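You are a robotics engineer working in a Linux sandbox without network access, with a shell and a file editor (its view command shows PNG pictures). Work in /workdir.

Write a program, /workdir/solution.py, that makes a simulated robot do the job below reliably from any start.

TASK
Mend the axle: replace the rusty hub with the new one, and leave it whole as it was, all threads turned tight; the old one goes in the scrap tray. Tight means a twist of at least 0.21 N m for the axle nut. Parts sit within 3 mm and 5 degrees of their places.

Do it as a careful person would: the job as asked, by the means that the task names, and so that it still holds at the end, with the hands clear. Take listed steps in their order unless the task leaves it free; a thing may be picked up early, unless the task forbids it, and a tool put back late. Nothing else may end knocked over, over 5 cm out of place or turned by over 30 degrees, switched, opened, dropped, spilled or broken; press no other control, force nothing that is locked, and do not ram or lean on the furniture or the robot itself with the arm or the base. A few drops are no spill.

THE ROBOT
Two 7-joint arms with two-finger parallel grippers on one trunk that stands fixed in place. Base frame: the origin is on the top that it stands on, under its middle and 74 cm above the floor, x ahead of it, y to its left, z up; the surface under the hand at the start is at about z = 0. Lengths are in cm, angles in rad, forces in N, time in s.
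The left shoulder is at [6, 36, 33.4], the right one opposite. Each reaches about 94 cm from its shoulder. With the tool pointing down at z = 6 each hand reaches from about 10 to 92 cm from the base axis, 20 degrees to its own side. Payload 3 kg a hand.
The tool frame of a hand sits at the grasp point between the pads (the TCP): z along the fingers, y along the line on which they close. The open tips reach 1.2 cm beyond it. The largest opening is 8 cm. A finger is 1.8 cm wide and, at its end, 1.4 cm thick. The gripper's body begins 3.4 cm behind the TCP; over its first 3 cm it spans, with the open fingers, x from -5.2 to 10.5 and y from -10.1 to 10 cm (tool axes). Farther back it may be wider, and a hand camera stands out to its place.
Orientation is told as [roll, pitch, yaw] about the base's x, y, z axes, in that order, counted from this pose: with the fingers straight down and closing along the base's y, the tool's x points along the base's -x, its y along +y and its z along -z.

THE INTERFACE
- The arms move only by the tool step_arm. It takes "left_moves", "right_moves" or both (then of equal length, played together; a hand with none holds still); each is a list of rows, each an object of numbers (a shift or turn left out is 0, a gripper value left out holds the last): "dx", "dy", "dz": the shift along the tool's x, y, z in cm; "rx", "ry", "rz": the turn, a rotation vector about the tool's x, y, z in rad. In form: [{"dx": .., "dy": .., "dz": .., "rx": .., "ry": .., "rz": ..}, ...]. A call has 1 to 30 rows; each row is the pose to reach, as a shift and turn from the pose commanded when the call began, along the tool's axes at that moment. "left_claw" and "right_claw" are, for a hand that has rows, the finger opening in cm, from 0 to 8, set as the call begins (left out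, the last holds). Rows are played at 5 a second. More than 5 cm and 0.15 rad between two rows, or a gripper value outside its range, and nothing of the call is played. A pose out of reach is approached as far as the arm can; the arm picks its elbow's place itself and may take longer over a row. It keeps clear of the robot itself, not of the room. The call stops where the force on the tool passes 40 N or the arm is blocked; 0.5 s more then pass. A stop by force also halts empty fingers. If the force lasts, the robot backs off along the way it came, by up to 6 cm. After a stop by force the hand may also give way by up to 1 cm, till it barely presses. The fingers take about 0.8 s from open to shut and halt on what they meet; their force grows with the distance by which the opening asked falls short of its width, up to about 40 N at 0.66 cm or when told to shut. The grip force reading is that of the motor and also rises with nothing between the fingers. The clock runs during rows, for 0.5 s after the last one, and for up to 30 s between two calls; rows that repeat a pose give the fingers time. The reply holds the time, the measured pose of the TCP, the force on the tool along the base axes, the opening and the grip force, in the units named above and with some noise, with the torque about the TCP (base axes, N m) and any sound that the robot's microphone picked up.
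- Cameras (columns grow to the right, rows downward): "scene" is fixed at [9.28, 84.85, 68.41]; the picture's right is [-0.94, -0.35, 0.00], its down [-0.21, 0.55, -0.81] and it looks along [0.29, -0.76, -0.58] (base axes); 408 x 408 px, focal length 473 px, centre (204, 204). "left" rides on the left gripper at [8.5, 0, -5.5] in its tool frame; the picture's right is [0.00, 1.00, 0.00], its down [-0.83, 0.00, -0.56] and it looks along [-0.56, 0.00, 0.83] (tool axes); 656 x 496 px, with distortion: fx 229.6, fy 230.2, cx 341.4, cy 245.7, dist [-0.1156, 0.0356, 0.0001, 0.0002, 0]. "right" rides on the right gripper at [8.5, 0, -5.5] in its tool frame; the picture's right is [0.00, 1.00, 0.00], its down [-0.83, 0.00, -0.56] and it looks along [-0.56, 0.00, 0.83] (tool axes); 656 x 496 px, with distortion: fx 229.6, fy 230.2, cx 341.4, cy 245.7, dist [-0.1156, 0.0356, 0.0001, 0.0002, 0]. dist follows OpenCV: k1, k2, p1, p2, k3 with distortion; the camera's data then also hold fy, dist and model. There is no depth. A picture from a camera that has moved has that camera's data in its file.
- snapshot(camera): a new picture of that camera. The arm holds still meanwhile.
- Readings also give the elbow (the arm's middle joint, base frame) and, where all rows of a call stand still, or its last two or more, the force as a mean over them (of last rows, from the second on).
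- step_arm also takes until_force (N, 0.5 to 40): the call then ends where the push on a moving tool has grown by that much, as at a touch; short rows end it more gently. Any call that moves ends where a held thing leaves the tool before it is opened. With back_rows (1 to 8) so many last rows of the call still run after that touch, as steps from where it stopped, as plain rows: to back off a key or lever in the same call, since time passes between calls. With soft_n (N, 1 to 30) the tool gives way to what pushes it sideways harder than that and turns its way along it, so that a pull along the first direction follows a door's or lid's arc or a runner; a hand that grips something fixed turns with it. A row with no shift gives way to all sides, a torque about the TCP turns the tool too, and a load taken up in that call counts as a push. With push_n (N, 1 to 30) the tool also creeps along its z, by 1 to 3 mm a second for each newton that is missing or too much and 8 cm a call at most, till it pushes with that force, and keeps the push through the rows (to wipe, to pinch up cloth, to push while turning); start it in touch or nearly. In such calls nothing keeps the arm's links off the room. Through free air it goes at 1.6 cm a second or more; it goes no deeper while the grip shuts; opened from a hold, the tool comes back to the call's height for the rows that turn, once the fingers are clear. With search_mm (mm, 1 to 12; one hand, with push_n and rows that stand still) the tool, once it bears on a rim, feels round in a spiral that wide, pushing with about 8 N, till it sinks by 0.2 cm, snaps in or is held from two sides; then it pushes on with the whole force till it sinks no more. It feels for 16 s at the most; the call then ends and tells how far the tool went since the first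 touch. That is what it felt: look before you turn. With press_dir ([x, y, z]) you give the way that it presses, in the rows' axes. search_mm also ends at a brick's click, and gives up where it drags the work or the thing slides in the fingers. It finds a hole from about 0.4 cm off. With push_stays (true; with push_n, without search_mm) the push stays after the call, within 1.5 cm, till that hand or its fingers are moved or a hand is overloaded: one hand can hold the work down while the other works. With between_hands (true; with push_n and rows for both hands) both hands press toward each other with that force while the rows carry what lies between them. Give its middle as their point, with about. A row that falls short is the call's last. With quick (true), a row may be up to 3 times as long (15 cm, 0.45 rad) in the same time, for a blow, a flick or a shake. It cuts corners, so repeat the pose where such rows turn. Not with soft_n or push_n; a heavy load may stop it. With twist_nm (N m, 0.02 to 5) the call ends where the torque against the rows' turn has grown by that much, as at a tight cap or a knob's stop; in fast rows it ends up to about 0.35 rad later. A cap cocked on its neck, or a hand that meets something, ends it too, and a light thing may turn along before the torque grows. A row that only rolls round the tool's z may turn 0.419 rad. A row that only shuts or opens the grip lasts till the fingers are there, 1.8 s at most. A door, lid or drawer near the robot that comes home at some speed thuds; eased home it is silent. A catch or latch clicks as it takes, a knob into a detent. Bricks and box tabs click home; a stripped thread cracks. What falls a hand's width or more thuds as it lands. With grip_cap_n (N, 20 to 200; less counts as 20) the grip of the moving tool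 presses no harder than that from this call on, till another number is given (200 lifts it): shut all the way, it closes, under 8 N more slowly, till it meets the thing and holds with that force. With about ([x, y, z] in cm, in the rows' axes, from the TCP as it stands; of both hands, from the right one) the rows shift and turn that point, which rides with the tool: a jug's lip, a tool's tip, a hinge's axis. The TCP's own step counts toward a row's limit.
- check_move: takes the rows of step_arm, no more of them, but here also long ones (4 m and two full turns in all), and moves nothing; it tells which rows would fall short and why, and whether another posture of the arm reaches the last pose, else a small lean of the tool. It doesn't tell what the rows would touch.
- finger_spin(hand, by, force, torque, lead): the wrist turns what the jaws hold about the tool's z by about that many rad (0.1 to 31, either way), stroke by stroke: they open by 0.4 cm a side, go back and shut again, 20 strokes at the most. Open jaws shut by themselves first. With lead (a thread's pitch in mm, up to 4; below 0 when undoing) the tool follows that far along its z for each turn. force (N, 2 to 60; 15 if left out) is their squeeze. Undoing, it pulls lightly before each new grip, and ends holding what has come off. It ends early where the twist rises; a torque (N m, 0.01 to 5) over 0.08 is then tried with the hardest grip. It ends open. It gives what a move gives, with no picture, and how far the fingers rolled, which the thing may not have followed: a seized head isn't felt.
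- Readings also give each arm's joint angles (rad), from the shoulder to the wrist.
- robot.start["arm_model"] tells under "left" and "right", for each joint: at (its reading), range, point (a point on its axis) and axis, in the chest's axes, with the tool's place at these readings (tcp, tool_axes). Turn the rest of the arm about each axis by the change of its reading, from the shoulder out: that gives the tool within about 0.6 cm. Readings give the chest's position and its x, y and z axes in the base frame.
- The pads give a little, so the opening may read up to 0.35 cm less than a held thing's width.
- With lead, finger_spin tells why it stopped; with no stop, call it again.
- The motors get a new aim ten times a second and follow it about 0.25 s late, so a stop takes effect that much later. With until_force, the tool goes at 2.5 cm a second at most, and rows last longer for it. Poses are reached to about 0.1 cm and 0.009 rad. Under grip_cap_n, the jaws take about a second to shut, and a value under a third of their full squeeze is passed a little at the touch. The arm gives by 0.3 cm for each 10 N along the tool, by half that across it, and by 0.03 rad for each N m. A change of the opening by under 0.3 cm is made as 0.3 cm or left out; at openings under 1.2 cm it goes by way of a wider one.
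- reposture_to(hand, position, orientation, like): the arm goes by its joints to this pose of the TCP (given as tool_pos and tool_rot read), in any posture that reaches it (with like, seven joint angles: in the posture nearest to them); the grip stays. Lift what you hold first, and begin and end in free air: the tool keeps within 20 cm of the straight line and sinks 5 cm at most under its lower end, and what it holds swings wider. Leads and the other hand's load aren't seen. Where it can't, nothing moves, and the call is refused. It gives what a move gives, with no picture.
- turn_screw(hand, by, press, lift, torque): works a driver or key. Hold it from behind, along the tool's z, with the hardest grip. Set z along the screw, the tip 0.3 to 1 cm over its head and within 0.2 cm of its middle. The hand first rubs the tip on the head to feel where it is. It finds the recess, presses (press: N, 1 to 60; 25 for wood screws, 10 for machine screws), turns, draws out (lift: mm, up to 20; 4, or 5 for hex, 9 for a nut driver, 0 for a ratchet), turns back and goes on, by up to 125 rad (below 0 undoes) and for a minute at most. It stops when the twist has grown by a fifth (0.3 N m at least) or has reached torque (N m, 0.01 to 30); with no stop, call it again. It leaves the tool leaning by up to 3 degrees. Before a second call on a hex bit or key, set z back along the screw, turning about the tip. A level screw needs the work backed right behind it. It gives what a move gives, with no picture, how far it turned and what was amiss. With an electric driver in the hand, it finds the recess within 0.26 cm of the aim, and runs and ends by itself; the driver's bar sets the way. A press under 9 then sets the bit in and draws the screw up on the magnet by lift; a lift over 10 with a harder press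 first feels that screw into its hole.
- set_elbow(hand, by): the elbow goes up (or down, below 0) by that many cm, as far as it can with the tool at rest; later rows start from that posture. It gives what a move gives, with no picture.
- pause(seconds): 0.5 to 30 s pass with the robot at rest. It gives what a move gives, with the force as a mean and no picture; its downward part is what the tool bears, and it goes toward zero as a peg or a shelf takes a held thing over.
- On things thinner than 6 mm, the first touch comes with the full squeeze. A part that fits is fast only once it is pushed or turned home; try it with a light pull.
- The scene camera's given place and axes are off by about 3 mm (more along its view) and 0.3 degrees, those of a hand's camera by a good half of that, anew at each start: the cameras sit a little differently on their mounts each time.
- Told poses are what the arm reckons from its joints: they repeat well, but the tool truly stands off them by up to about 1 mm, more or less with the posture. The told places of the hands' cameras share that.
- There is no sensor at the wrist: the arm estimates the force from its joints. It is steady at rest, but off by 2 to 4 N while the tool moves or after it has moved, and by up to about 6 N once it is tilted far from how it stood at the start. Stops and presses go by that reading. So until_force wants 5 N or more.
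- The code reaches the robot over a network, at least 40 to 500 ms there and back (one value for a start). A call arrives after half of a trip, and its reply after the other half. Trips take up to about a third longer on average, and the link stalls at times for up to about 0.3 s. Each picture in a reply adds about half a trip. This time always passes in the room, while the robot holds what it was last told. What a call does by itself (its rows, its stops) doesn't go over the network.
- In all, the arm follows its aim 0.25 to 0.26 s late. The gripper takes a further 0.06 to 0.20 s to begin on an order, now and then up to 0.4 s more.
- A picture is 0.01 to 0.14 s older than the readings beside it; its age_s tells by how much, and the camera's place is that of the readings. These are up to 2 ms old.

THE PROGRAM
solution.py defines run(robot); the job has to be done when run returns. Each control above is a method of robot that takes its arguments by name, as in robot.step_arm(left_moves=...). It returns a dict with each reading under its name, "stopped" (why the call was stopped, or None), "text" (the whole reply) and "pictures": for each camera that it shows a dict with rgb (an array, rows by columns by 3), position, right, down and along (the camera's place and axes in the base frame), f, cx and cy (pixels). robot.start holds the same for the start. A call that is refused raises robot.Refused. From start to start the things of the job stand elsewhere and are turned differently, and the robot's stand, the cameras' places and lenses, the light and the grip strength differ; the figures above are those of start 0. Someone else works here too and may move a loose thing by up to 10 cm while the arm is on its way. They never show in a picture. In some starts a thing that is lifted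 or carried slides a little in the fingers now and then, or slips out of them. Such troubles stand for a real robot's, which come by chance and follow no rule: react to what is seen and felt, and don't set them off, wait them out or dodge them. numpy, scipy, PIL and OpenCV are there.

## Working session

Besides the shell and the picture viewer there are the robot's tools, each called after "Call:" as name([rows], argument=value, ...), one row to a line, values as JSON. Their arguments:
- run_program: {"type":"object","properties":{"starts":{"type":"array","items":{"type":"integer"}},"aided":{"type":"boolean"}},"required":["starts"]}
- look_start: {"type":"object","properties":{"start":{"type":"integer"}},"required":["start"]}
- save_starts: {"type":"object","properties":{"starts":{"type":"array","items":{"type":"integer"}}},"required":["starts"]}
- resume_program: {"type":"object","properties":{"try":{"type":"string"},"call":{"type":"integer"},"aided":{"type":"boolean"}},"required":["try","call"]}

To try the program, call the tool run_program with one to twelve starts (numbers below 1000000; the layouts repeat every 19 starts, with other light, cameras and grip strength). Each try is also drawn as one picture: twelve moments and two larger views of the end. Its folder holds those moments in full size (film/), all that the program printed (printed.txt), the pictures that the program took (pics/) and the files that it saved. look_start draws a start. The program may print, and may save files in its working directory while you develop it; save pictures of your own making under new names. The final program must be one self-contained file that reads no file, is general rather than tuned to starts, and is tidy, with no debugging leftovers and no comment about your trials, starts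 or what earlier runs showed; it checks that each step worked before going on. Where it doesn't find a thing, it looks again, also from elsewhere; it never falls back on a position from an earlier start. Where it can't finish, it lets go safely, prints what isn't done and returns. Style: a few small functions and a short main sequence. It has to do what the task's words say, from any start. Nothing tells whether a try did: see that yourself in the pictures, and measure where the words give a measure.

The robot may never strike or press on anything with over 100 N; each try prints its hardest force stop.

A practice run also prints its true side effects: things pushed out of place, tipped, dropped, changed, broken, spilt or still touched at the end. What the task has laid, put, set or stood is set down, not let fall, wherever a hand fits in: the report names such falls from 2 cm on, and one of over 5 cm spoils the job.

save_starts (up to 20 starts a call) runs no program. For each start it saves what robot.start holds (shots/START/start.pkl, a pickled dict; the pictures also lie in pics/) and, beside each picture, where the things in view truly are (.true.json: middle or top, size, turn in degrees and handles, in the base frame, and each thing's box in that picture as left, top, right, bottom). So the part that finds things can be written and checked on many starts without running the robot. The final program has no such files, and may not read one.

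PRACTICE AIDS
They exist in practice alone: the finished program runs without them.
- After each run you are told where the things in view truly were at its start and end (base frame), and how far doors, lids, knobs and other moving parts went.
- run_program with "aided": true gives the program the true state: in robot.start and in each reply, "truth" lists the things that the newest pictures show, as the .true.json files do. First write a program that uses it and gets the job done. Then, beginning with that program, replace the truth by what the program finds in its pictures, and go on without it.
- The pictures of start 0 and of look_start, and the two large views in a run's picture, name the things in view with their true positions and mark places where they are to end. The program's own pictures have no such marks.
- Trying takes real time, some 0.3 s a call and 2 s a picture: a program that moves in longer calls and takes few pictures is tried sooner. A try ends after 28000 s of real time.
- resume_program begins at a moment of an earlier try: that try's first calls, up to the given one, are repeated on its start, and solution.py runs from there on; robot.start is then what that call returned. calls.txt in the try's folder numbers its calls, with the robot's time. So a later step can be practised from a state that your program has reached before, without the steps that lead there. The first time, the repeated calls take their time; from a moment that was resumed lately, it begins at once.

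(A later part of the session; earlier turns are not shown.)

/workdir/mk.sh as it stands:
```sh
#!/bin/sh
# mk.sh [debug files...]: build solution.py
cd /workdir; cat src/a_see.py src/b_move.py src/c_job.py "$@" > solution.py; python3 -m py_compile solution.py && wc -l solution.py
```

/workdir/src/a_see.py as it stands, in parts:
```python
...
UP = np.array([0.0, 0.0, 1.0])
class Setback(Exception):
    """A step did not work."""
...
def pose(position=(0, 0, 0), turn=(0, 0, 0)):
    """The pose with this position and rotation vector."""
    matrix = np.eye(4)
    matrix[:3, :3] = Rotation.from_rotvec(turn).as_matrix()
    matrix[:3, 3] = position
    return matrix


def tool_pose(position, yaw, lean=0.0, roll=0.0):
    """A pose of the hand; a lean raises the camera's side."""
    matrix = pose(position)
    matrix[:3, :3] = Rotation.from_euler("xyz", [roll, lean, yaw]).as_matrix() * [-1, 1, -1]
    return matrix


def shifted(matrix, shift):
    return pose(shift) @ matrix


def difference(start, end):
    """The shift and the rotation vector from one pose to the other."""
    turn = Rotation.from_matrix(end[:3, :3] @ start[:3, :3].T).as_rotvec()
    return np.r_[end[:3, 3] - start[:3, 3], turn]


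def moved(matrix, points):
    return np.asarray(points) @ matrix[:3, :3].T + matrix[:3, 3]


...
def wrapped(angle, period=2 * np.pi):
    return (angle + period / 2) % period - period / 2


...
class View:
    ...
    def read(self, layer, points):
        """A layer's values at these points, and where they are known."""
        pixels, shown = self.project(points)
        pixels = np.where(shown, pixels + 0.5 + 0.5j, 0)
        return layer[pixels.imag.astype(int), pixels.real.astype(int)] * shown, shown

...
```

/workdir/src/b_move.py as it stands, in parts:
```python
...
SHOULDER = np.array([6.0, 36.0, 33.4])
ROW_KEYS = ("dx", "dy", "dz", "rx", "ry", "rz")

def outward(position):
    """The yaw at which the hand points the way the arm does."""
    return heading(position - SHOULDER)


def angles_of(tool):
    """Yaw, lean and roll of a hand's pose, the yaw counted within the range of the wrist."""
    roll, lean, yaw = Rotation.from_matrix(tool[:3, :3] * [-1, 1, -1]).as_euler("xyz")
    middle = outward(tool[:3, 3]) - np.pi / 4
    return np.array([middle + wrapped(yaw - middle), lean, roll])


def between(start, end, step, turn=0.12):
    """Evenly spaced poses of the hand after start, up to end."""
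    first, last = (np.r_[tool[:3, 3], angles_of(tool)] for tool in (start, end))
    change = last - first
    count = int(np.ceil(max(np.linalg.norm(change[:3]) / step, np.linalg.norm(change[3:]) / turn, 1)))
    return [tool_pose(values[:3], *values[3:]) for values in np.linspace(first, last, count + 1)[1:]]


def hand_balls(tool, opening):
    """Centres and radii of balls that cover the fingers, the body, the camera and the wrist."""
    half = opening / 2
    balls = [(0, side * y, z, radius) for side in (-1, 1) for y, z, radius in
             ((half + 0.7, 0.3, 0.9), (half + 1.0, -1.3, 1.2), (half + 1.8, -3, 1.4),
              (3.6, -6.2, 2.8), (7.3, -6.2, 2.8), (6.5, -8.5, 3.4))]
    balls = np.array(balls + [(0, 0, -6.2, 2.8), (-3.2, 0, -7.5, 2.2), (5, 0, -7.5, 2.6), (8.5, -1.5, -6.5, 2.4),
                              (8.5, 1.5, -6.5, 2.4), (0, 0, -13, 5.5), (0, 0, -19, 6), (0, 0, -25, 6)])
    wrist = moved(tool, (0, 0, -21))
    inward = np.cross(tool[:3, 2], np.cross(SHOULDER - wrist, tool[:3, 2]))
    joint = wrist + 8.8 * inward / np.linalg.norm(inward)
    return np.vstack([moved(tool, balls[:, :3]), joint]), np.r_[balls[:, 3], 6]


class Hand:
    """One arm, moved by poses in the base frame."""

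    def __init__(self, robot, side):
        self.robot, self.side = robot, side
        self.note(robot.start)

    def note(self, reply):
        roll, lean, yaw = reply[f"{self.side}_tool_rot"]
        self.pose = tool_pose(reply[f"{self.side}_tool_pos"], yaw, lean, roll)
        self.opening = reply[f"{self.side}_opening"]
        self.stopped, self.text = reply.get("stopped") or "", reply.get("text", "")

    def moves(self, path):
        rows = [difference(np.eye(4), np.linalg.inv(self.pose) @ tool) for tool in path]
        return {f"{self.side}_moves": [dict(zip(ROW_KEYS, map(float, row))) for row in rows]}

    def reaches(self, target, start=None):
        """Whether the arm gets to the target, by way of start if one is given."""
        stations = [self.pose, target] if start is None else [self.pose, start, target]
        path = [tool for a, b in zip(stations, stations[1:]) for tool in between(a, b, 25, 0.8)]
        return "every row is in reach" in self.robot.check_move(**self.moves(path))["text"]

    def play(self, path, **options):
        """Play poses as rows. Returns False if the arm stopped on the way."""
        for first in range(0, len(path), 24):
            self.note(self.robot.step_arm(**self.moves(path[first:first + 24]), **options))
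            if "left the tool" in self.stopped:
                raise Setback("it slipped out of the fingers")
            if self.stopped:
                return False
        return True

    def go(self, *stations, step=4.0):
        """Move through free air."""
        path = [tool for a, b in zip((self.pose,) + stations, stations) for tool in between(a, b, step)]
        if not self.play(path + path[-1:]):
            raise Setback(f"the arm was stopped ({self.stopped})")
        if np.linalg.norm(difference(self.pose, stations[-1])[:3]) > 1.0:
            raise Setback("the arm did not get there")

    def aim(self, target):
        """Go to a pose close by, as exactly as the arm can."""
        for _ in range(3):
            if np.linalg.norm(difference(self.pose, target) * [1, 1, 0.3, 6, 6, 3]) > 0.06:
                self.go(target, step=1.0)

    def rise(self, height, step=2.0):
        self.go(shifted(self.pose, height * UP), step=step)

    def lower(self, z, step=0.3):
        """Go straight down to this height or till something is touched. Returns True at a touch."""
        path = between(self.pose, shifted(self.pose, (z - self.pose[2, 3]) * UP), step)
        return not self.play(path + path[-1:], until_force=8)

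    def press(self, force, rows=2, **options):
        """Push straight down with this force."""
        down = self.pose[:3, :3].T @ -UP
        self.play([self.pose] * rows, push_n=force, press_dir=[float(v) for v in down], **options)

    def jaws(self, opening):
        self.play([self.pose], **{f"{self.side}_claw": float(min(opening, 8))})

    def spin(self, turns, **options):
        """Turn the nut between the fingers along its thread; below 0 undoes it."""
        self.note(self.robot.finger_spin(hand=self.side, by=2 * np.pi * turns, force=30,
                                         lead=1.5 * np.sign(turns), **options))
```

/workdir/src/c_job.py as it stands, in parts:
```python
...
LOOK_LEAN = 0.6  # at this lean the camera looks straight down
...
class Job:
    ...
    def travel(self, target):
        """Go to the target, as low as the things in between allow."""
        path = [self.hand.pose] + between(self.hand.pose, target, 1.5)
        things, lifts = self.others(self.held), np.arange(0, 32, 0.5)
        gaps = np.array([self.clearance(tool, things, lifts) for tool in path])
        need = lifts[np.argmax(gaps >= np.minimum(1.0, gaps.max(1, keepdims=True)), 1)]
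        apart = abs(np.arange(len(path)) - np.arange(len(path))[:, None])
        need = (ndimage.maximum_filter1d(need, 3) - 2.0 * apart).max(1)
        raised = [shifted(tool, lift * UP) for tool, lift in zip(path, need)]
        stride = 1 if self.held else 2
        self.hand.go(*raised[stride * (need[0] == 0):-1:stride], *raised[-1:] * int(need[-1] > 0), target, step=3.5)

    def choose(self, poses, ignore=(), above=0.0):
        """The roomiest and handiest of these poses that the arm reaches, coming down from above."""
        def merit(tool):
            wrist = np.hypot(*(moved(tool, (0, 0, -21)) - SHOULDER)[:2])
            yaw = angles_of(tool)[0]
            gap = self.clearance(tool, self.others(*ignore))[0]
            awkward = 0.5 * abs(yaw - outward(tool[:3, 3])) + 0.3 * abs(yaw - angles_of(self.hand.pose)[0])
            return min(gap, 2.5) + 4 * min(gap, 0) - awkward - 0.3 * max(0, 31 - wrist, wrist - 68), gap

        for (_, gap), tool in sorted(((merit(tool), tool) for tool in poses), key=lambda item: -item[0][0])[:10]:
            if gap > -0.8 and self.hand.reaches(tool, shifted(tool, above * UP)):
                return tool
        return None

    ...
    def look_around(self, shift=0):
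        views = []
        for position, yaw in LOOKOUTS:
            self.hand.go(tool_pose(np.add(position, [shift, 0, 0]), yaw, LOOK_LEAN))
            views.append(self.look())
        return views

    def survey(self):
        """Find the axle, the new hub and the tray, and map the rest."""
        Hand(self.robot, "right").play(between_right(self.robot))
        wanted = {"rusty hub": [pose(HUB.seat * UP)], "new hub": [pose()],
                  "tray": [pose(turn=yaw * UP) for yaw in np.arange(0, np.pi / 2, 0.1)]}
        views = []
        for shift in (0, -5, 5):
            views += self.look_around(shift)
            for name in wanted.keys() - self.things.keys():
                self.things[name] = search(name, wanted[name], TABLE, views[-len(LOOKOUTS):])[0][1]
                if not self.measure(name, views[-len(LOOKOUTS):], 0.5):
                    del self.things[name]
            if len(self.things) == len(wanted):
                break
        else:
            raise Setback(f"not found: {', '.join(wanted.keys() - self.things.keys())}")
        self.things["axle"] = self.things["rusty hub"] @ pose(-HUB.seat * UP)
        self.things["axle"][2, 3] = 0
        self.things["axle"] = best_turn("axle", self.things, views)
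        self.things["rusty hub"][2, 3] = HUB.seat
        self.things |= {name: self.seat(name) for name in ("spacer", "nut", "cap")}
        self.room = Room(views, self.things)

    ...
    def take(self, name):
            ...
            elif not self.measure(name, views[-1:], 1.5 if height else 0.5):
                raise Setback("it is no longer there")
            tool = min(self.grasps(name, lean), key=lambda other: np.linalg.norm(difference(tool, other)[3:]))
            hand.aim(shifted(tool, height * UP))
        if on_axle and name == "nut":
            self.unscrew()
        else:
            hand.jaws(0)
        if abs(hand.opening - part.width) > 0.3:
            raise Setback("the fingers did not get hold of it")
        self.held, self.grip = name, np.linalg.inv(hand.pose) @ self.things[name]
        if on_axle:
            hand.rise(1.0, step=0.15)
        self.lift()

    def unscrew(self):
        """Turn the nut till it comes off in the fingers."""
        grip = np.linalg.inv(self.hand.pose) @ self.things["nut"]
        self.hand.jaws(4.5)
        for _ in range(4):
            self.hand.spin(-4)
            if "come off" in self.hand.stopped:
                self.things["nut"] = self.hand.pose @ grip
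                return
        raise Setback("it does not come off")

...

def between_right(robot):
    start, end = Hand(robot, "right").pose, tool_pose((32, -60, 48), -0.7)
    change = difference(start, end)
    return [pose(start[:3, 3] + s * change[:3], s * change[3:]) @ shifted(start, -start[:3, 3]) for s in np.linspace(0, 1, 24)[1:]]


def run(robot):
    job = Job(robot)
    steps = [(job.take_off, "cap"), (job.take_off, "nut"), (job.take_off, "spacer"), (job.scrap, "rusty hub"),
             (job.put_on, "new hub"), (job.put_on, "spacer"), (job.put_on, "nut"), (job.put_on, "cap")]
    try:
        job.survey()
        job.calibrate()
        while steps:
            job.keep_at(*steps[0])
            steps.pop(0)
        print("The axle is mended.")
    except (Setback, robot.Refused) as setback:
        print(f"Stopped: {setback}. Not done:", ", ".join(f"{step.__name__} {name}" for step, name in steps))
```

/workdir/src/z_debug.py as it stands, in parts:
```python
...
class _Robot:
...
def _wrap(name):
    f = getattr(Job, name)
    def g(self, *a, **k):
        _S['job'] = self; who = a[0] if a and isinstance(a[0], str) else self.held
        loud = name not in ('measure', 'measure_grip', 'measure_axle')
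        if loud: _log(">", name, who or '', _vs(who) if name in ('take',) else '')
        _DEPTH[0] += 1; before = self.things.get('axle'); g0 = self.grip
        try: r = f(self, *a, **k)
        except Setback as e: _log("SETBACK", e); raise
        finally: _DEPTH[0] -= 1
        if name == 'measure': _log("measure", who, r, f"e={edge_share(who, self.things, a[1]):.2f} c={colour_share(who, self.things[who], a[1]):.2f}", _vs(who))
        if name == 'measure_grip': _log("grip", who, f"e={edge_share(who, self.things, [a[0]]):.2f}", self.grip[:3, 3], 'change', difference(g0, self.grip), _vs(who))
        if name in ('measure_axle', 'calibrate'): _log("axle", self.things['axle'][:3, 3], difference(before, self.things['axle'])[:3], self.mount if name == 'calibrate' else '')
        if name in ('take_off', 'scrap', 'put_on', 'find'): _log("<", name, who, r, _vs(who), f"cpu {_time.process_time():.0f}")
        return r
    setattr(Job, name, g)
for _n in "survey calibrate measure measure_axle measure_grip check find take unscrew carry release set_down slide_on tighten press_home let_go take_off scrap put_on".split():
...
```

```bash
cd /workdir; cut -c1-200 runs/019_start0/log.txt | uniq -f2 | tail -n +14 | head -130
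```

```text
 11   21.5   measure rusty hub True e=0.42 c=0.81 at [34.9  14.05  8.78] yaw -0 tilt 0 ERR [-0.1   0.05 -0.02] true tilt 0 yaw -90.0
 11   21.5   measure tray True e=0.92 c=1.00 at [26.38 -9.89 -0.09] yaw 75 tilt 0 ERR [-0.02  0.11 -0.49] true tilt None yaw -105.0
 11   21.5 > calibrate  
 12   32.2   step moves=9 [34.84 14.03 20.93] [ 0.    0.56 -0.65] F [-0.  0.  1.] op 8.0 
 13   32.2   snapshot
 14   36.4   step moves=13 [34.88 14.07 21.01] [-0.    0.01  0.56] F [1. 0. 0.] op 8.0 
 15   36.4   snapshot
 16   42.9   step moves=24 [34.96 14.02 21.03] [ 0.01  0.01 -2.29] F [-1. -0.  2.] op 8.0 
 17   44.7   step moves=4 [34.92 14.08 21.04] [-0.01 -0.   -2.65] F [-0.  1.  0.] op 8.0 
 18   44.7   snapshot
 19   48.4   step moves=10 [34.94 13.99 20.98] [-0.    0.   -1.64] F [2. 1. 0.] op 8.0 
 20   48.4   snapshot
 21   52.0   step moves=10 [34.92 14.1  20.96] [-0.    0.   -0.65] F [0. 1. 0.] op 8.0 
 22   52.0   snapshot
 22   52.0 axle [35.04 13.97  0.  ] [ 0.14 -0.07  0.  ] [ 0.12 -0.14  0.21  0.   -0.   -0.  ]
 22   52.0 > take_off cap 
 22   52.0   > take cap at [35.04 13.97 13.7 ] yaw -0 tilt 0 ERR [ 0.04 -0.03  0.  ] true tilt 0 yaw -90.0
 24   55.1     step moves=1 _claw=7.5 [34.91 14.09 20.95] [-0.    0.   -0.65] F [0. 0. 0.] op 7.5 
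 25   56.7     step moves=3 [34.95 13.97 18.95] [-0.    0.   -0.79] F [-0.  1.  2.] op 7.5 
 26   56.7     snapshot
 26   56.7     axle [35.04 13.99 -0.  ] [ 0.    0.01 -0.  ] 
 27   58.8     step moves=2 [35.06 14.02 19.02] [ 0.01 -0.   -0.79] F [0. 0. 1.] op 7.5 
 28   62.2     step moves=12 force=8 [35.08 13.95 14.18] [ 0.01 -0.   -0.79] F [0. 1. 2.] op 7.5 
 29   62.2     snapshot
 29   62.2     axle [35.05 13.96  0.  ] [ 0.01 -0.02  0.  ] 
 30   65.2     step moves=1 _claw=0 [35.05 13.92 14.2 ] [ 0.01 -0.   -0.78] F [-1.  1.  3.] op 4.52 
 31   67.7     step moves=8 [35.06 13.99 15.21] [ 0.01 -0.01 -0.79] F [-0. -1. -1.] op 4.52  heard: pop
 32   69.2     step moves=3 [35.03 13.95 19.18] [ 0.01 -0.01 -0.79] F [-0.  2. -1.] op 4.54 
 32   69.2   > set_down cap 
 32   69.2     > carry cap 
 34   74.9       step moves=20 [47.61 -3.53  4.15] [ 0.   -0.   -0.59] F [-2. -0.  1.] op 4.54 
 35   74.9       snapshot
 35   74.9       grip cap e=0.79 [0.05 0.02 2.7 ] change [ 0.01  0.01 -0.    0.    0.    0.  ] at [47.61 -3.48  3.65] yaw 11 tilt 0 ERR [0.11 0.02 0.05] true tilt 0 yaw -79.0
 36   76.9     step moves=2 [47.47 -3.55  3.94] [ 0.01 -0.01 -0.59] F [0. 1. 2.] op 4.54 
 37   79.4     step moves=11 force=8 [47.48 -3.47  2.75] [ 0.01 -0.01 -0.59] F [-1.  0.  2.] op 4.54 the force on the tool changed by as much as was asked; the c
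 37   79.4     > release cap 
 38   80.7       step moves=1 _claw=6.3 [47.48 -3.47  2.74] [ 0.01 -0.01 -0.59] F [-1. -0.  1.] op 6.35 
 39   82.5       step moves=4 [47.45 -3.5   7.77] [ 0.01 -0.01 -0.59] F [-1.  2. -1.] op 6.35 
 39   82.5   > check cap 
 41   86.2     step moves=11 [47.52 -5.88 11.4 ] [ 0.    0.6  -1.56] F [ 1. -0. -1.] op 6.35 
 42   86.2     snapshot
 42   86.2     measure cap True e=0.88 c=1.00 at [47.47 -3.47  2.14] yaw 11 tilt 0 ERR [ 0.07  0.03 -0.06] true tilt 0 yaw -79.0
 42   86.2 < take_off cap True at [47.47 -3.47  2.14] yaw 11 tilt 0 ERR [ 0.07  0.03 -0.06] true tilt 0 yaw -79.0 cpu 10
 42   86.2 > take_off nut 
 42   86.2   > take nut at [35.05 13.96 13.  ] yaw 0 tilt 0
 44   88.9     step moves=1 _claw=5.8 [47.51 -5.89 11.39] [ 0.    0.6  -1.56] F [ 1. -0. -1.] op 5.83 
 45   93.5     step moves=18 [35.1  13.9  18.43] [ 0.    0.   -0.52] F [-1. -1.  1.] op 5.83 
 46   93.5     snapshot
 46   93.5     axle [35.07 13.97  0.01] [0.02 0.01 0.01] 
 47   96.4     step moves=6 [35.05 13.99 18.39] [ 0.    0.   -0.01] F [-1.  1.  0.] op 5.83 
 48   99.7     step moves=12 force=8 [35.07 13.93 13.76] [ 0.    0.   -0.01] F [-0.  2.  2.] op 5.83 
 49   99.7     snapshot
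 49   99.7     axle [35.09 13.99  0.03] [0.02 0.02 0.02] 
 50  102.0     step moves=2 [35.02 14.02 13.76] [ 0.    0.   -0.02] F [-1.  1.  1.] op 5.83 
 51  103.4     step moves=2 [35.17 13.99 13.66] [-0.01  0.   -0.01] F [-2.  1.  2.] op 5.83 
 52  104.7     step moves=2 [35.01 14.02 13.75] [ 0.   -0.01 -0.01] F [-0.  1.  1.] op 5.83 
 52  104.7     > unscrew  
 53  106.1       step moves=1 _claw=4.5 [35.01 14.02 13.74] [ 0.   -0.01 -0.02] F [-0.  1.  1.] op 4.54 
 54  181.1       fing by=-25.1 [35.02 13.97 14.09] [ 0.01 -0.01  1.94] F [-0.  1.  1.] op 4.56  fingers rolled: -14.504
 55  244.4       fing by=-25.1 [34.99 14.03 14.36] [-0.01  0.01  1.77] F [ 0.  1. -1.] op 4.56  fingers rolled: -12.392
 56  307.2       fing by=-25.1 [35.   13.96 14.61] [-0.01  0.01  1.79] F [-0.  1.  2.] op 4.58  fingers rolled: -12.566
 57  325.7       fing by=-25.1 [34.97 14.01 15.16] [-0.01  0.01  1.79] F [ 0. -0. -0.] op 2.96 it has come off its thread and is still held fingers rolled: -3.142
 58  328.2     step moves=8 [34.94 14.   16.1 ] [-0.01  0.01  1.79] F [-0.  0. -1.] op 2.96 
 59  329.7     step moves=2 [34.93 14.01 18.02] [-0.01  0.01  1.79] F [-0. -0.  0.] op 2.96 
 59  329.7   > set_down nut 
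 59  329.7     > carry nut 
 61  334.4       step moves=16 [39.54  1.43  2.93] [ 0.01 -0.01  1.9 ] F [-0.  1.  1.] op 2.96 
 62  334.4       snapshot
 62  334.4       grip nut e=0.83 [-0.01 -0.04  1.34] change [ 0.07 -0.01 -0.08  0.   -0.01 -0.01] at [39.57  1.45  2.29] yaw 79 tilt 0 ERR [0.07 0.05 0.09] true tilt 0 yaw -161.0
 63  336.5     step moves=2 [39.45  1.4   2.48] [ 0.   -0.    1.89] F [-0.  1.  0.] op 2.96 
 64  337.9     step moves=2 [39.53  1.55  2.57] [ 0.   -0.    1.89] F [-0.  0.  1.] op 2.96 
 65  339.4     step moves=2 [39.48  1.41  2.54] [ 0.01 -0.    1.89] F [0. 2. 2.] op 2.96 
 66  342.2     step moves=11 force=8 [39.4   1.4   1.39] [ 0.01 -0.    1.89] F [-1.  2.  2.] op 2.96 the force on the tool changed by as much as was asked; the c
 66  342.2     > release nut 
 67  343.5       step moves=1 _claw=4.6 [39.4   1.41  1.39] [0.01 0.01 1.89] F [-0.  2.  0.] op 4.56 
 68  345.0       step moves=3 [39.41  1.44  4.87] [0.01 0.01 1.89] F [ 0.  1. -0.] op 4.56 
 68  345.0   > check nut 
 69  345.0     check: NO left hand would fall short: row 1, 2, 3, 4, 5 (row 1: joint 7 at its end (1 is at the shoulder); short by 0.6 cm and 0.471 rad; an
 70  345.0     check: NO left hand would fall short: row 1, 2, 3, 4, 5 (row 1: joint 7 at its end (1 is at the shoulder); short by 0.5 cm and 0.384 rad; an
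 71  345.0     check: NO left hand would fall short: row 1, 2, 3, 4, 5 (row 1: joint 7 at its end (1 is at the shoulder); short by 0.7 cm and 0.436 rad; an
 72  345.0     check: NO left hand would fall short: row 1, 2, 3, 4, 5 (row 1: the arm would meet the robot's body; short by 0.6 cm and 0.332 rad; another 
 73  345.0     check: NO left hand would fall short: row 1, 2, 3, 4 (row 1: joint 7 at its end (1 is at the shoulder); short by 0.8 cm and 0.384 rad; anoth
 74  345.0     check: NO left hand would fall short: row 1, 2, 3, 4, 5 (row 1: joint 7 at its end (1 is at the shoulder); short by 0.4 cm and 0.401 rad; an
 75  345.0     check: NO left hand would fall short: row 1, 2, 3, 4 (row 1: joint 7 at its end (1 is at the shoulder); short by 0.5 cm and 0.209 rad; anoth
 76  345.0     check: NO left hand would fall short: row 1, 2, 3, 4, 5 (row 1: joint 7 at its end (1 is at the shoulder); short by 0.5 cm and 0.489 rad; an
 77  345.0     check: NO left hand would fall short: row 1, 2, 3 (row 1: joint 7 at its end (1 is at the shoulder); short by 0.7 cm and 0.227 rad; another 
 78  345.0     check: NO left hand would fall short: row 1, 2, 3, 4, 5 (row 1: joint 7 at its end (1 is at the shoulder); short by 1.5 cm and 0.471 rad; an
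 79  345.0     check: NO left hand would fall short: row 1, 2, 3, 4, 5 (row 1: joint 7 at its end (1 is at the shoulder); short by 1.4 cm and 0.384 rad; an
 80  345.0     check: NO left hand would fall short: row 1, 2, 3, 4, 5 (row 1: the arm would meet the robot's body; short by 1.9 cm and 0.454 rad; another 
 81  345.0     check: NO left hand would fall short: row 1, 2, 3, 4, 5 (row 1: joint 7 at its end (1 is at the shoulder); short by 1.7 cm and 0.349 rad; an
 82  345.0     check: NO left hand would fall short: row 1, 2, 3, 4 (row 1: joint 7 at its end (1 is at the shoulder); short by 2.3 cm and 0.401 rad; anoth
 83  345.0     check: NO left hand would fall short: row 1, 2, 3, 4, 5 (row 1: joint 7 at its end (1 is at the shoulder); short by 1.2 cm and 0.419 rad; an
 84  345.0     check: NO left hand would fall short: row 1, 2, 3, 4 (row 1: the arm would meet the robot's body; short by 1.7 cm and 0.244 rad; another pos
 85  345.0     check: NO left hand would fall short: row 1, 2, 3 (row 1: joint 7 at its end (1 is at the shoulder); short by 2.5 cm and 0.297 rad; another 
 86  345.0     check: NO left hand would fall short: row 1, 2, 3, 4, 5 (row 1: joint 7 at its end (1 is at the shoulder); short by 1.3 cm and 0.489 rad; an
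 87  345.0     check: NO left hand would fall short: row 1, 2, 3, 4, 5 (row 1: joint 7 at its end (1 is at the shoulder); short by 1.1 cm and 0.489 rad; an
 88  345.0     check: NO left hand would fall short: row 1, 2, 3, 4, 5 (row 1: joint 7 at its end (1 is at the shoulder); short by 2.6 cm and 0.489 rad; an
 89  345.0     check: NO left hand would fall short: row 1, 2, 3, 4, 5 (row 1: joint 7 at its end (1 is at the shoulder); short by 2.4 cm and 0.401 rad; an
 90  345.0     check: NO left hand would fall short: row 1, 2, 3, 4, 5 (row 1: joint 7 at its end (1 is at the shoulder); short by 3.2 cm and 0.454 rad; an
 91  345.0     check: NO left hand would fall short: row 1, 2, 3, 4, 5 (row 1: joint 7 at its end (1 is at the shoulder); short by 2.8 cm and 0.349 rad; an
 92  345.0     check: NO left hand would fall short: row 1, 2, 3, 4 (row 1: joint 7 at its end (1 is at the shoulder); short by 4.0 cm and 0.419 rad; anoth
 93  345.0     check: NO left hand would fall short: row 1, 2, 3, 4, 5 (row 1: joint 7 at its end (1 is at the shoulder); short by 2.0 cm and 0.419 rad; an
 94  345.0     check: NO left hand would fall short: row 1, 2, 3, 4 (row 1: joint 7 at its end (1 is at the shoulder); short by 3.1 cm and 0.262 rad; anoth
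 95  345.0     check: NO left hand would fall short: row 1, 2, 3 (row 1: joint 7 at its end (1 is at the shoulder); short by 4.8 cm and 0.314 rad; another 
 96  345.0     check: NO left hand would fall short: row 1, 2, 3, 4, 5 (row 1: joint 7 at its end (1 is at the shoulder); short by 2.2 cm and 0.489 rad; an
 97  345.0     check: NO left hand would fall short: row 1, 2, 3, 4, 5 (row 1: joint 7 at its end (1 is at the shoulder); short by 1.8 cm and 0.436 rad; an
 97  345.0     SETBACK there is no place to look from
 97  345.0   SETBACK there is no place to look from
 97  345.0 > let_go  
 98  358.9   step moves=1 _claw=6.16 [39.4   1.44  4.87] [0.01 0.01 1.89] F [ 0.  1. -0.] op 6.16 
 99  360.2   step moves=2 [39.41  1.49  5.38] [0.01 0.01 1.89] F [-1.  1. -1.] op 6.16 
 99  360.2 > check nut 
100  360.2   check: NO left hand would fall short: row 1, 2, 3, 4, 5 (row 1: the arm would meet the robot's body; short by 0.5 cm and 0.471 rad; another 
101  360.2   check: NO left hand would fall short: row 1, 2, 3, 4, 5 (row 1: joint 7 at its end (1 is at the shoulder); short by 0.4 cm and 0.384 rad; an
102  360.2   check: NO left hand would fall short: row 1, 2, 3, 4, 5 (row 1: joint 7 at its end (1 is at the shoulder); short by 0.6 cm and 0.454 rad; an
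103  360.2   check: NO left hand would fall short: row 1, 2, 3, 4, 5 (row 1: the arm would meet the robot's body; short by 0.5 cm and 0.332 rad; another 
104  360.2   check: NO left hand would fall short: row 1, 2, 3, 4 (row 1: joint 7 at its end (1 is at the shoulder); short by 0.8 cm and 0.401 rad; anoth
105  360.2   check: NO left hand would fall short: row 1, 2, 3, 4, 5 (row 1: joint 7 at its end (1 is at the shoulder); short by 0.4 cm and 0.419 rad; an
106  360.2   check: NO left hand would fall short: row 1, 2, 3, 4 (row 1: joint 7 at its end (1 is at the shoulder); short by 0.5 cm and 0.227 rad; anoth
107  360.2   check: NO left hand would fall short: row 1, 2, 3, 4, 5 (row 1: joint 7 at its end (1 is at the shoulder); short by 0.4 cm and 0.489 rad; an
108  360.2   check: NO left hand would fall short: row 1, 2, 3 (row 1: joint 7 at its end (1 is at the shoulder); short by 0.7 cm and 0.227 rad; another 
109  360.2   check: NO left hand would fall short: row 1, 2, 3, 4, 5 (row 1: the arm would meet the robot's body; short by 1.5 cm and 0.489 rad; another 
110  360.2   check: NO left hand would fall short: row 1, 2, 3, 4, 5 (row 1: joint 7 at its end (1 is at the shoulder); short by 1.4 cm and 0.401 rad; an
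111  360.2   check: NO left hand would fall short: row 1, 2, 3, 4, 5 (row 1: joint 7 at its end (1 is at the shoulder); short by 1.8 cm and 0.454 rad; an
112  360.2   check: NO left hand would fall short: row 1, 2, 3, 4, 5 (row 1: joint 7 at its end (1 is at the shoulder); short by 1.6 cm and 0.349 rad; an
113  360.2   check: NO left hand would fall short: row 1, 2, 3, 4 (row 1: joint 7 at its end (1 is at the shoulder); short by 2.3 cm and 0.419 rad; anoth
114  360.2   check: NO left hand would fall short: row 1, 2, 3, 4, 5 (row 1: joint 7 at its end (1 is at the shoulder); short by 1.2 cm and 0.419 rad; an
115  360.2   check: NO left hand would fall short: row 1, 2, 3, 4 (row 1: the arm would meet the robot's body; short by 1.7 cm and 0.244 rad; another pos
116  360.2   check: NO left hand would fall short: row 1, 2, 3 (row 1: joint 7 at its end (1 is at the shoulder); short by 2.5 cm and 0.297 rad; another 
117  360.2   check: NO left hand would fall short: row 1, 2, 3, 4, 5 (row 1: joint 7 at its end (1 is at the shoulder); short by 1.2 cm and 0.489 rad; an
```

```bash
cd /workdir; python3 - <<'E'
s=open('src/b_move.py').read()
a=s.index('def angles_of'); b=s.index('def hand_balls')
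s=s[:a]+'''def angles_of(tool):
    """Yaw, lean and roll of a hand's pose."""
    return Rotation.from_matrix(tool[:3, :3] * [-1, 1, -1]).as_euler("xyz")[::-1]


def between(start, end, step, turn=0.12, yaw_near=0.0):
    """Evenly spaced poses of the hand after start, up to end; the yaw turns by about yaw_near."""
    first, last = (np.r_[tool[:3, 3], angles_of(tool)] for tool in (start, end))
    change = last - first
    change[3] = yaw_near + wrapped(change[3] - yaw_near)
    count = int(np.ceil(max(np.linalg.norm(change[:3]) / step, np.linalg.norm(change[3:]) / turn, 1)))
    return [tool_pose(values[:3], *values[3:]) for values in np.linspace(first, first + change, count + 1)[1:]]


'''+s[b:]
a=s.index('class Hand'); 
s=s[:a]+'''class Hand:
    """One arm, moved by poses in the base frame: pose is the measured one, aimed the commanded one."""

    def __init__(self, robot, side):
        self.robot, self.side = robot, side
        self.note(robot.start)

    def note(self, reply):
        roll, lean, yaw = reply[f"{self.side}_tool_rot"]
        self.aimed = self.pose = tool_pose(reply[f"{self.side}_tool_pos"], yaw, lean, roll)
        self.opening, self.wrist = reply[f"{self.side}_opening"], reply[f"{self.side}_joint angles"][6]
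        self.stopped, self.text = reply.get("stopped") or "", reply.get("text", "")

    def route(self, target, step, turn=0.12):
        """Poses on the straight way to the target, turning the way that keeps the wrist in its range."""
        swing = wrapped(outward(target[:3, 3]) - outward(self.aimed[:3, 3]))
        return between(self.aimed, target, step, turn, WRIST_MIDDLE - self.wrist + swing)

    def moves(self, path):
        rows = [difference(np.eye(4), np.linalg.inv(self.aimed) @ tool) for tool in path]
        return {f"{self.side}_moves": [dict(zip(ROW_KEYS, map(float, row))) for row in rows]}

    def reaches(self, target, above):
        """Whether the arm gets above the target and from there down to it."""
        path = self.route(shifted(target, above * UP), 25, 0.8) + [target]
        return "every row is in reach" in self.robot.check_move(**self.moves(path))["text"]

    def play(self, path, **options):
        """Play poses as rows. Returns False if the arm stopped on the way."""
        for first in range(0, len(path), 24):
            rows = path[first:first + 24]
            self.note(self.robot.step_arm(**self.moves(rows), **options))
            if "left the tool" in self.stopped:
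                raise Setback("it slipped out of the fingers")
            if self.stopped:
                return False
            if np.linalg.norm(difference(self.pose, rows[-1])[:3]) < 0.25:
                self.aimed = between(rows[-1], self.pose, 1)[0] if False else blend(rows[-1], self.pose, 0.3)
        return True

    def go(self, *stations, step=4.0):
        """Move through free air."""
        path = [tool for a, b in zip((self.aimed,) + stations, stations) for tool in between(a, b, step)]
        if not self.play(path + path[-1:]):
            raise Setback(f"the arm was stopped ({self.stopped})")
        if np.linalg.norm(difference(self.pose, stations[-1])[:3]) > 1.0:
            raise Setback("the arm did not get there")

    def aim(self, target):
        """Go to a pose close by, as exactly as the arm can."""
        for slack in (0.07, 0.11, 0.11):
            if np.linalg.norm(difference(self.pose, target) * [1, 1, 0.3, 4, 4, 2]) > slack:
                self.go(target, step=1.0)

    def rise(self, height, step=2.0):
        self.go(shifted(self.aimed, height * UP), step=step)

    def lower(self, z, step=0.3):
        """Go straight down to this height or till something is touched. Returns True at a touch."""
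        path = between(self.aimed, shifted(self.aimed, (z - self.aimed[2, 3]) * UP), step)
        return not self.play(path + path[-1:], until_force=8)

    def press(self, force, rows=2, **options):
        """Push straight down with this force."""
        down = self.pose[:3, :3].T @ -UP
        self.play([self.aimed] * rows, push_n=force, press_dir=[float(v) for v in down], **options)
        self.aimed = self.pose

    def jaws(self, opening):
        self.play([self.aimed], **{f"{self.side}_claw": float(min(opening, 8))})

    def spin(self, turns, **options):
        """Turn the nut between the fingers along its thread; below 0 undoes it."""
        self.note(self.robot.finger_spin(hand=self.side, by=2 * np.pi * turns, force=30,
                                         lead=1.5 * np.sign(turns), **options))
'''
s=s.replace("between(rows[-1], self.pose, 1)[0] if False else ","")
s=s.replace('ROW_KEYS = (','WRIST_MIDDLE = -0.785  # of the last joint\'s range\nROW_KEYS = (')
open('src/b_move.py','w').write(s)
s=open('src/a_see.py').read()
s=s.replace('''def moved(matrix''','''def blend(start, end, share):
    """The pose that lies this share of the way from start to end."""
    change = share * difference(np.eye(4), np.linalg.inv(start) @ end)
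    return start @ pose(change[:3], change[3:])


def moved(matrix''')
open('src/a_see.py','w').write(s)
s=open('src/c_job.py').read()
s=s.replace("path = [self.hand.pose] + between(self.hand.pose, target, 1.5)","path = [self.hand.aimed] + self.hand.route(target, 1.5)")
s=s.replace('''            yaw = angles_of(tool)[0]
''','''            twist = WRIST_MIDDLE + wrapped(angles_of(tool)[0] - outward(tool[:3, 3]) - WRIST_MIDDLE)
''')
s=s.replace("awkward = 0.5 * abs(yaw - outward(tool[:3, 3])) + 0.3 * abs(yaw - angles_of(self.hand.pose)[0])","awkward = 0.5 * abs(twist) + 0.25 * abs(twist - self.hand.wrist)")
s=s.replace("self.hand.reaches(tool, shifted(tool, above * UP))","self.hand.reaches(tool, above)")
s=s.replace("abs(hand.opening - part.width) > 0.3","abs(hand.opening - part.width) > 0.4")
s=s.replace("for _ in range(4):\n            self.hand.spin","for _ in range(6):\n            self.hand.spin")
s=s.replace('''        Hand(self.robot, "right").play(between_right(self.robot))\n''','')
a=s.index('def between_right'); b=s.index('def run(')
s=s[:a]+s[b:]
s=s.replace("        job.survey()\n",'        Hand(robot, "right").go(tool_pose((32, -60, 48), -0.7))\n        job.survey()\n')
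s=s.replace("            self.hand.go(tool_pose(np.add(position, [shift, 0, 0]), yaw, LOOK_LEAN))","            self.hand.go(*self.hand.route(tool_pose(np.add(position, [shift, 0, 0]), yaw, LOOK_LEAN), 4.0))")
open('src/c_job.py','w').write(s)
s=open('src/z_debug.py').read()
s=s.replace("    setattr(Job, name, g)","    g.__name__ = name; setattr(Job, name, g)")
open('src/z_debug.py','w').write(s)
E
./mk.sh src/z_debug.py; cat > lg.sh <<'E'
#!/bin/sh
# lg.sh run [grep -v pattern]: condensed log
grep -v "snapshot\|> release\|> carry\|_claw=[1-9]" /workdir/runs/$1/log.txt | sed 's/  */ /g; s/\[ /[/g; s/ \]/]/g; s/the force on the tool changed.*/TOUCH/; s/left hand would fall short: //; s/step moves/m/' | cut -c1-${2:-170}
E
chmod +x lg.sh
```

```text
897 solution.py
```

Call:
run_program(starts=[0], aided=true)

```text
start 0: the program ran to its end; ended at 757 s after 205 calls; force stops 1, the hardest at 47 N; side effects: none; picture: runs/020_start0/film.png
truly, at the start (base frame, cm): new hub middle [38.3, 37.5, 2.6], turned 101.0 degrees; dust cap middle [35.0, 14.0, 13.7], turned -90.0 degrees; rusty hub middle [35.0, 14.0, 8.8], turned -90.0 degrees; scrap tray top [26.4, -10.0, 0.4], turned -105.0 degrees; wheel hub leaflet middle [62.7, 27.0, 13.3], turned -88.0 degrees
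truly, at the end (base frame, cm): new hub middle [35.0, 14.0, 8.8], turned 92.0 degrees; dust cap middle [35.0, 14.0, 13.7], turned -79.0 degrees; rusty hub middle [26.4, -10.0, 3.0], turned -79.0 degrees; scrap tray top [26.4, -10.0, 0.4], turned -105.0 degrees; wheel hub leaflet middle [62.7, 27.0, 13.3], turned -88.0 degrees; scrap tray middle [26.4, -10.0, 1.8], turned -105.0 degrees
new hub: the arm was stopped (stopped in row 16 (left hand): the force on the tool passed its limit at 47 N (the readings are from after the stop); the commanded pose is now the measured one)
The axle is mended.
```

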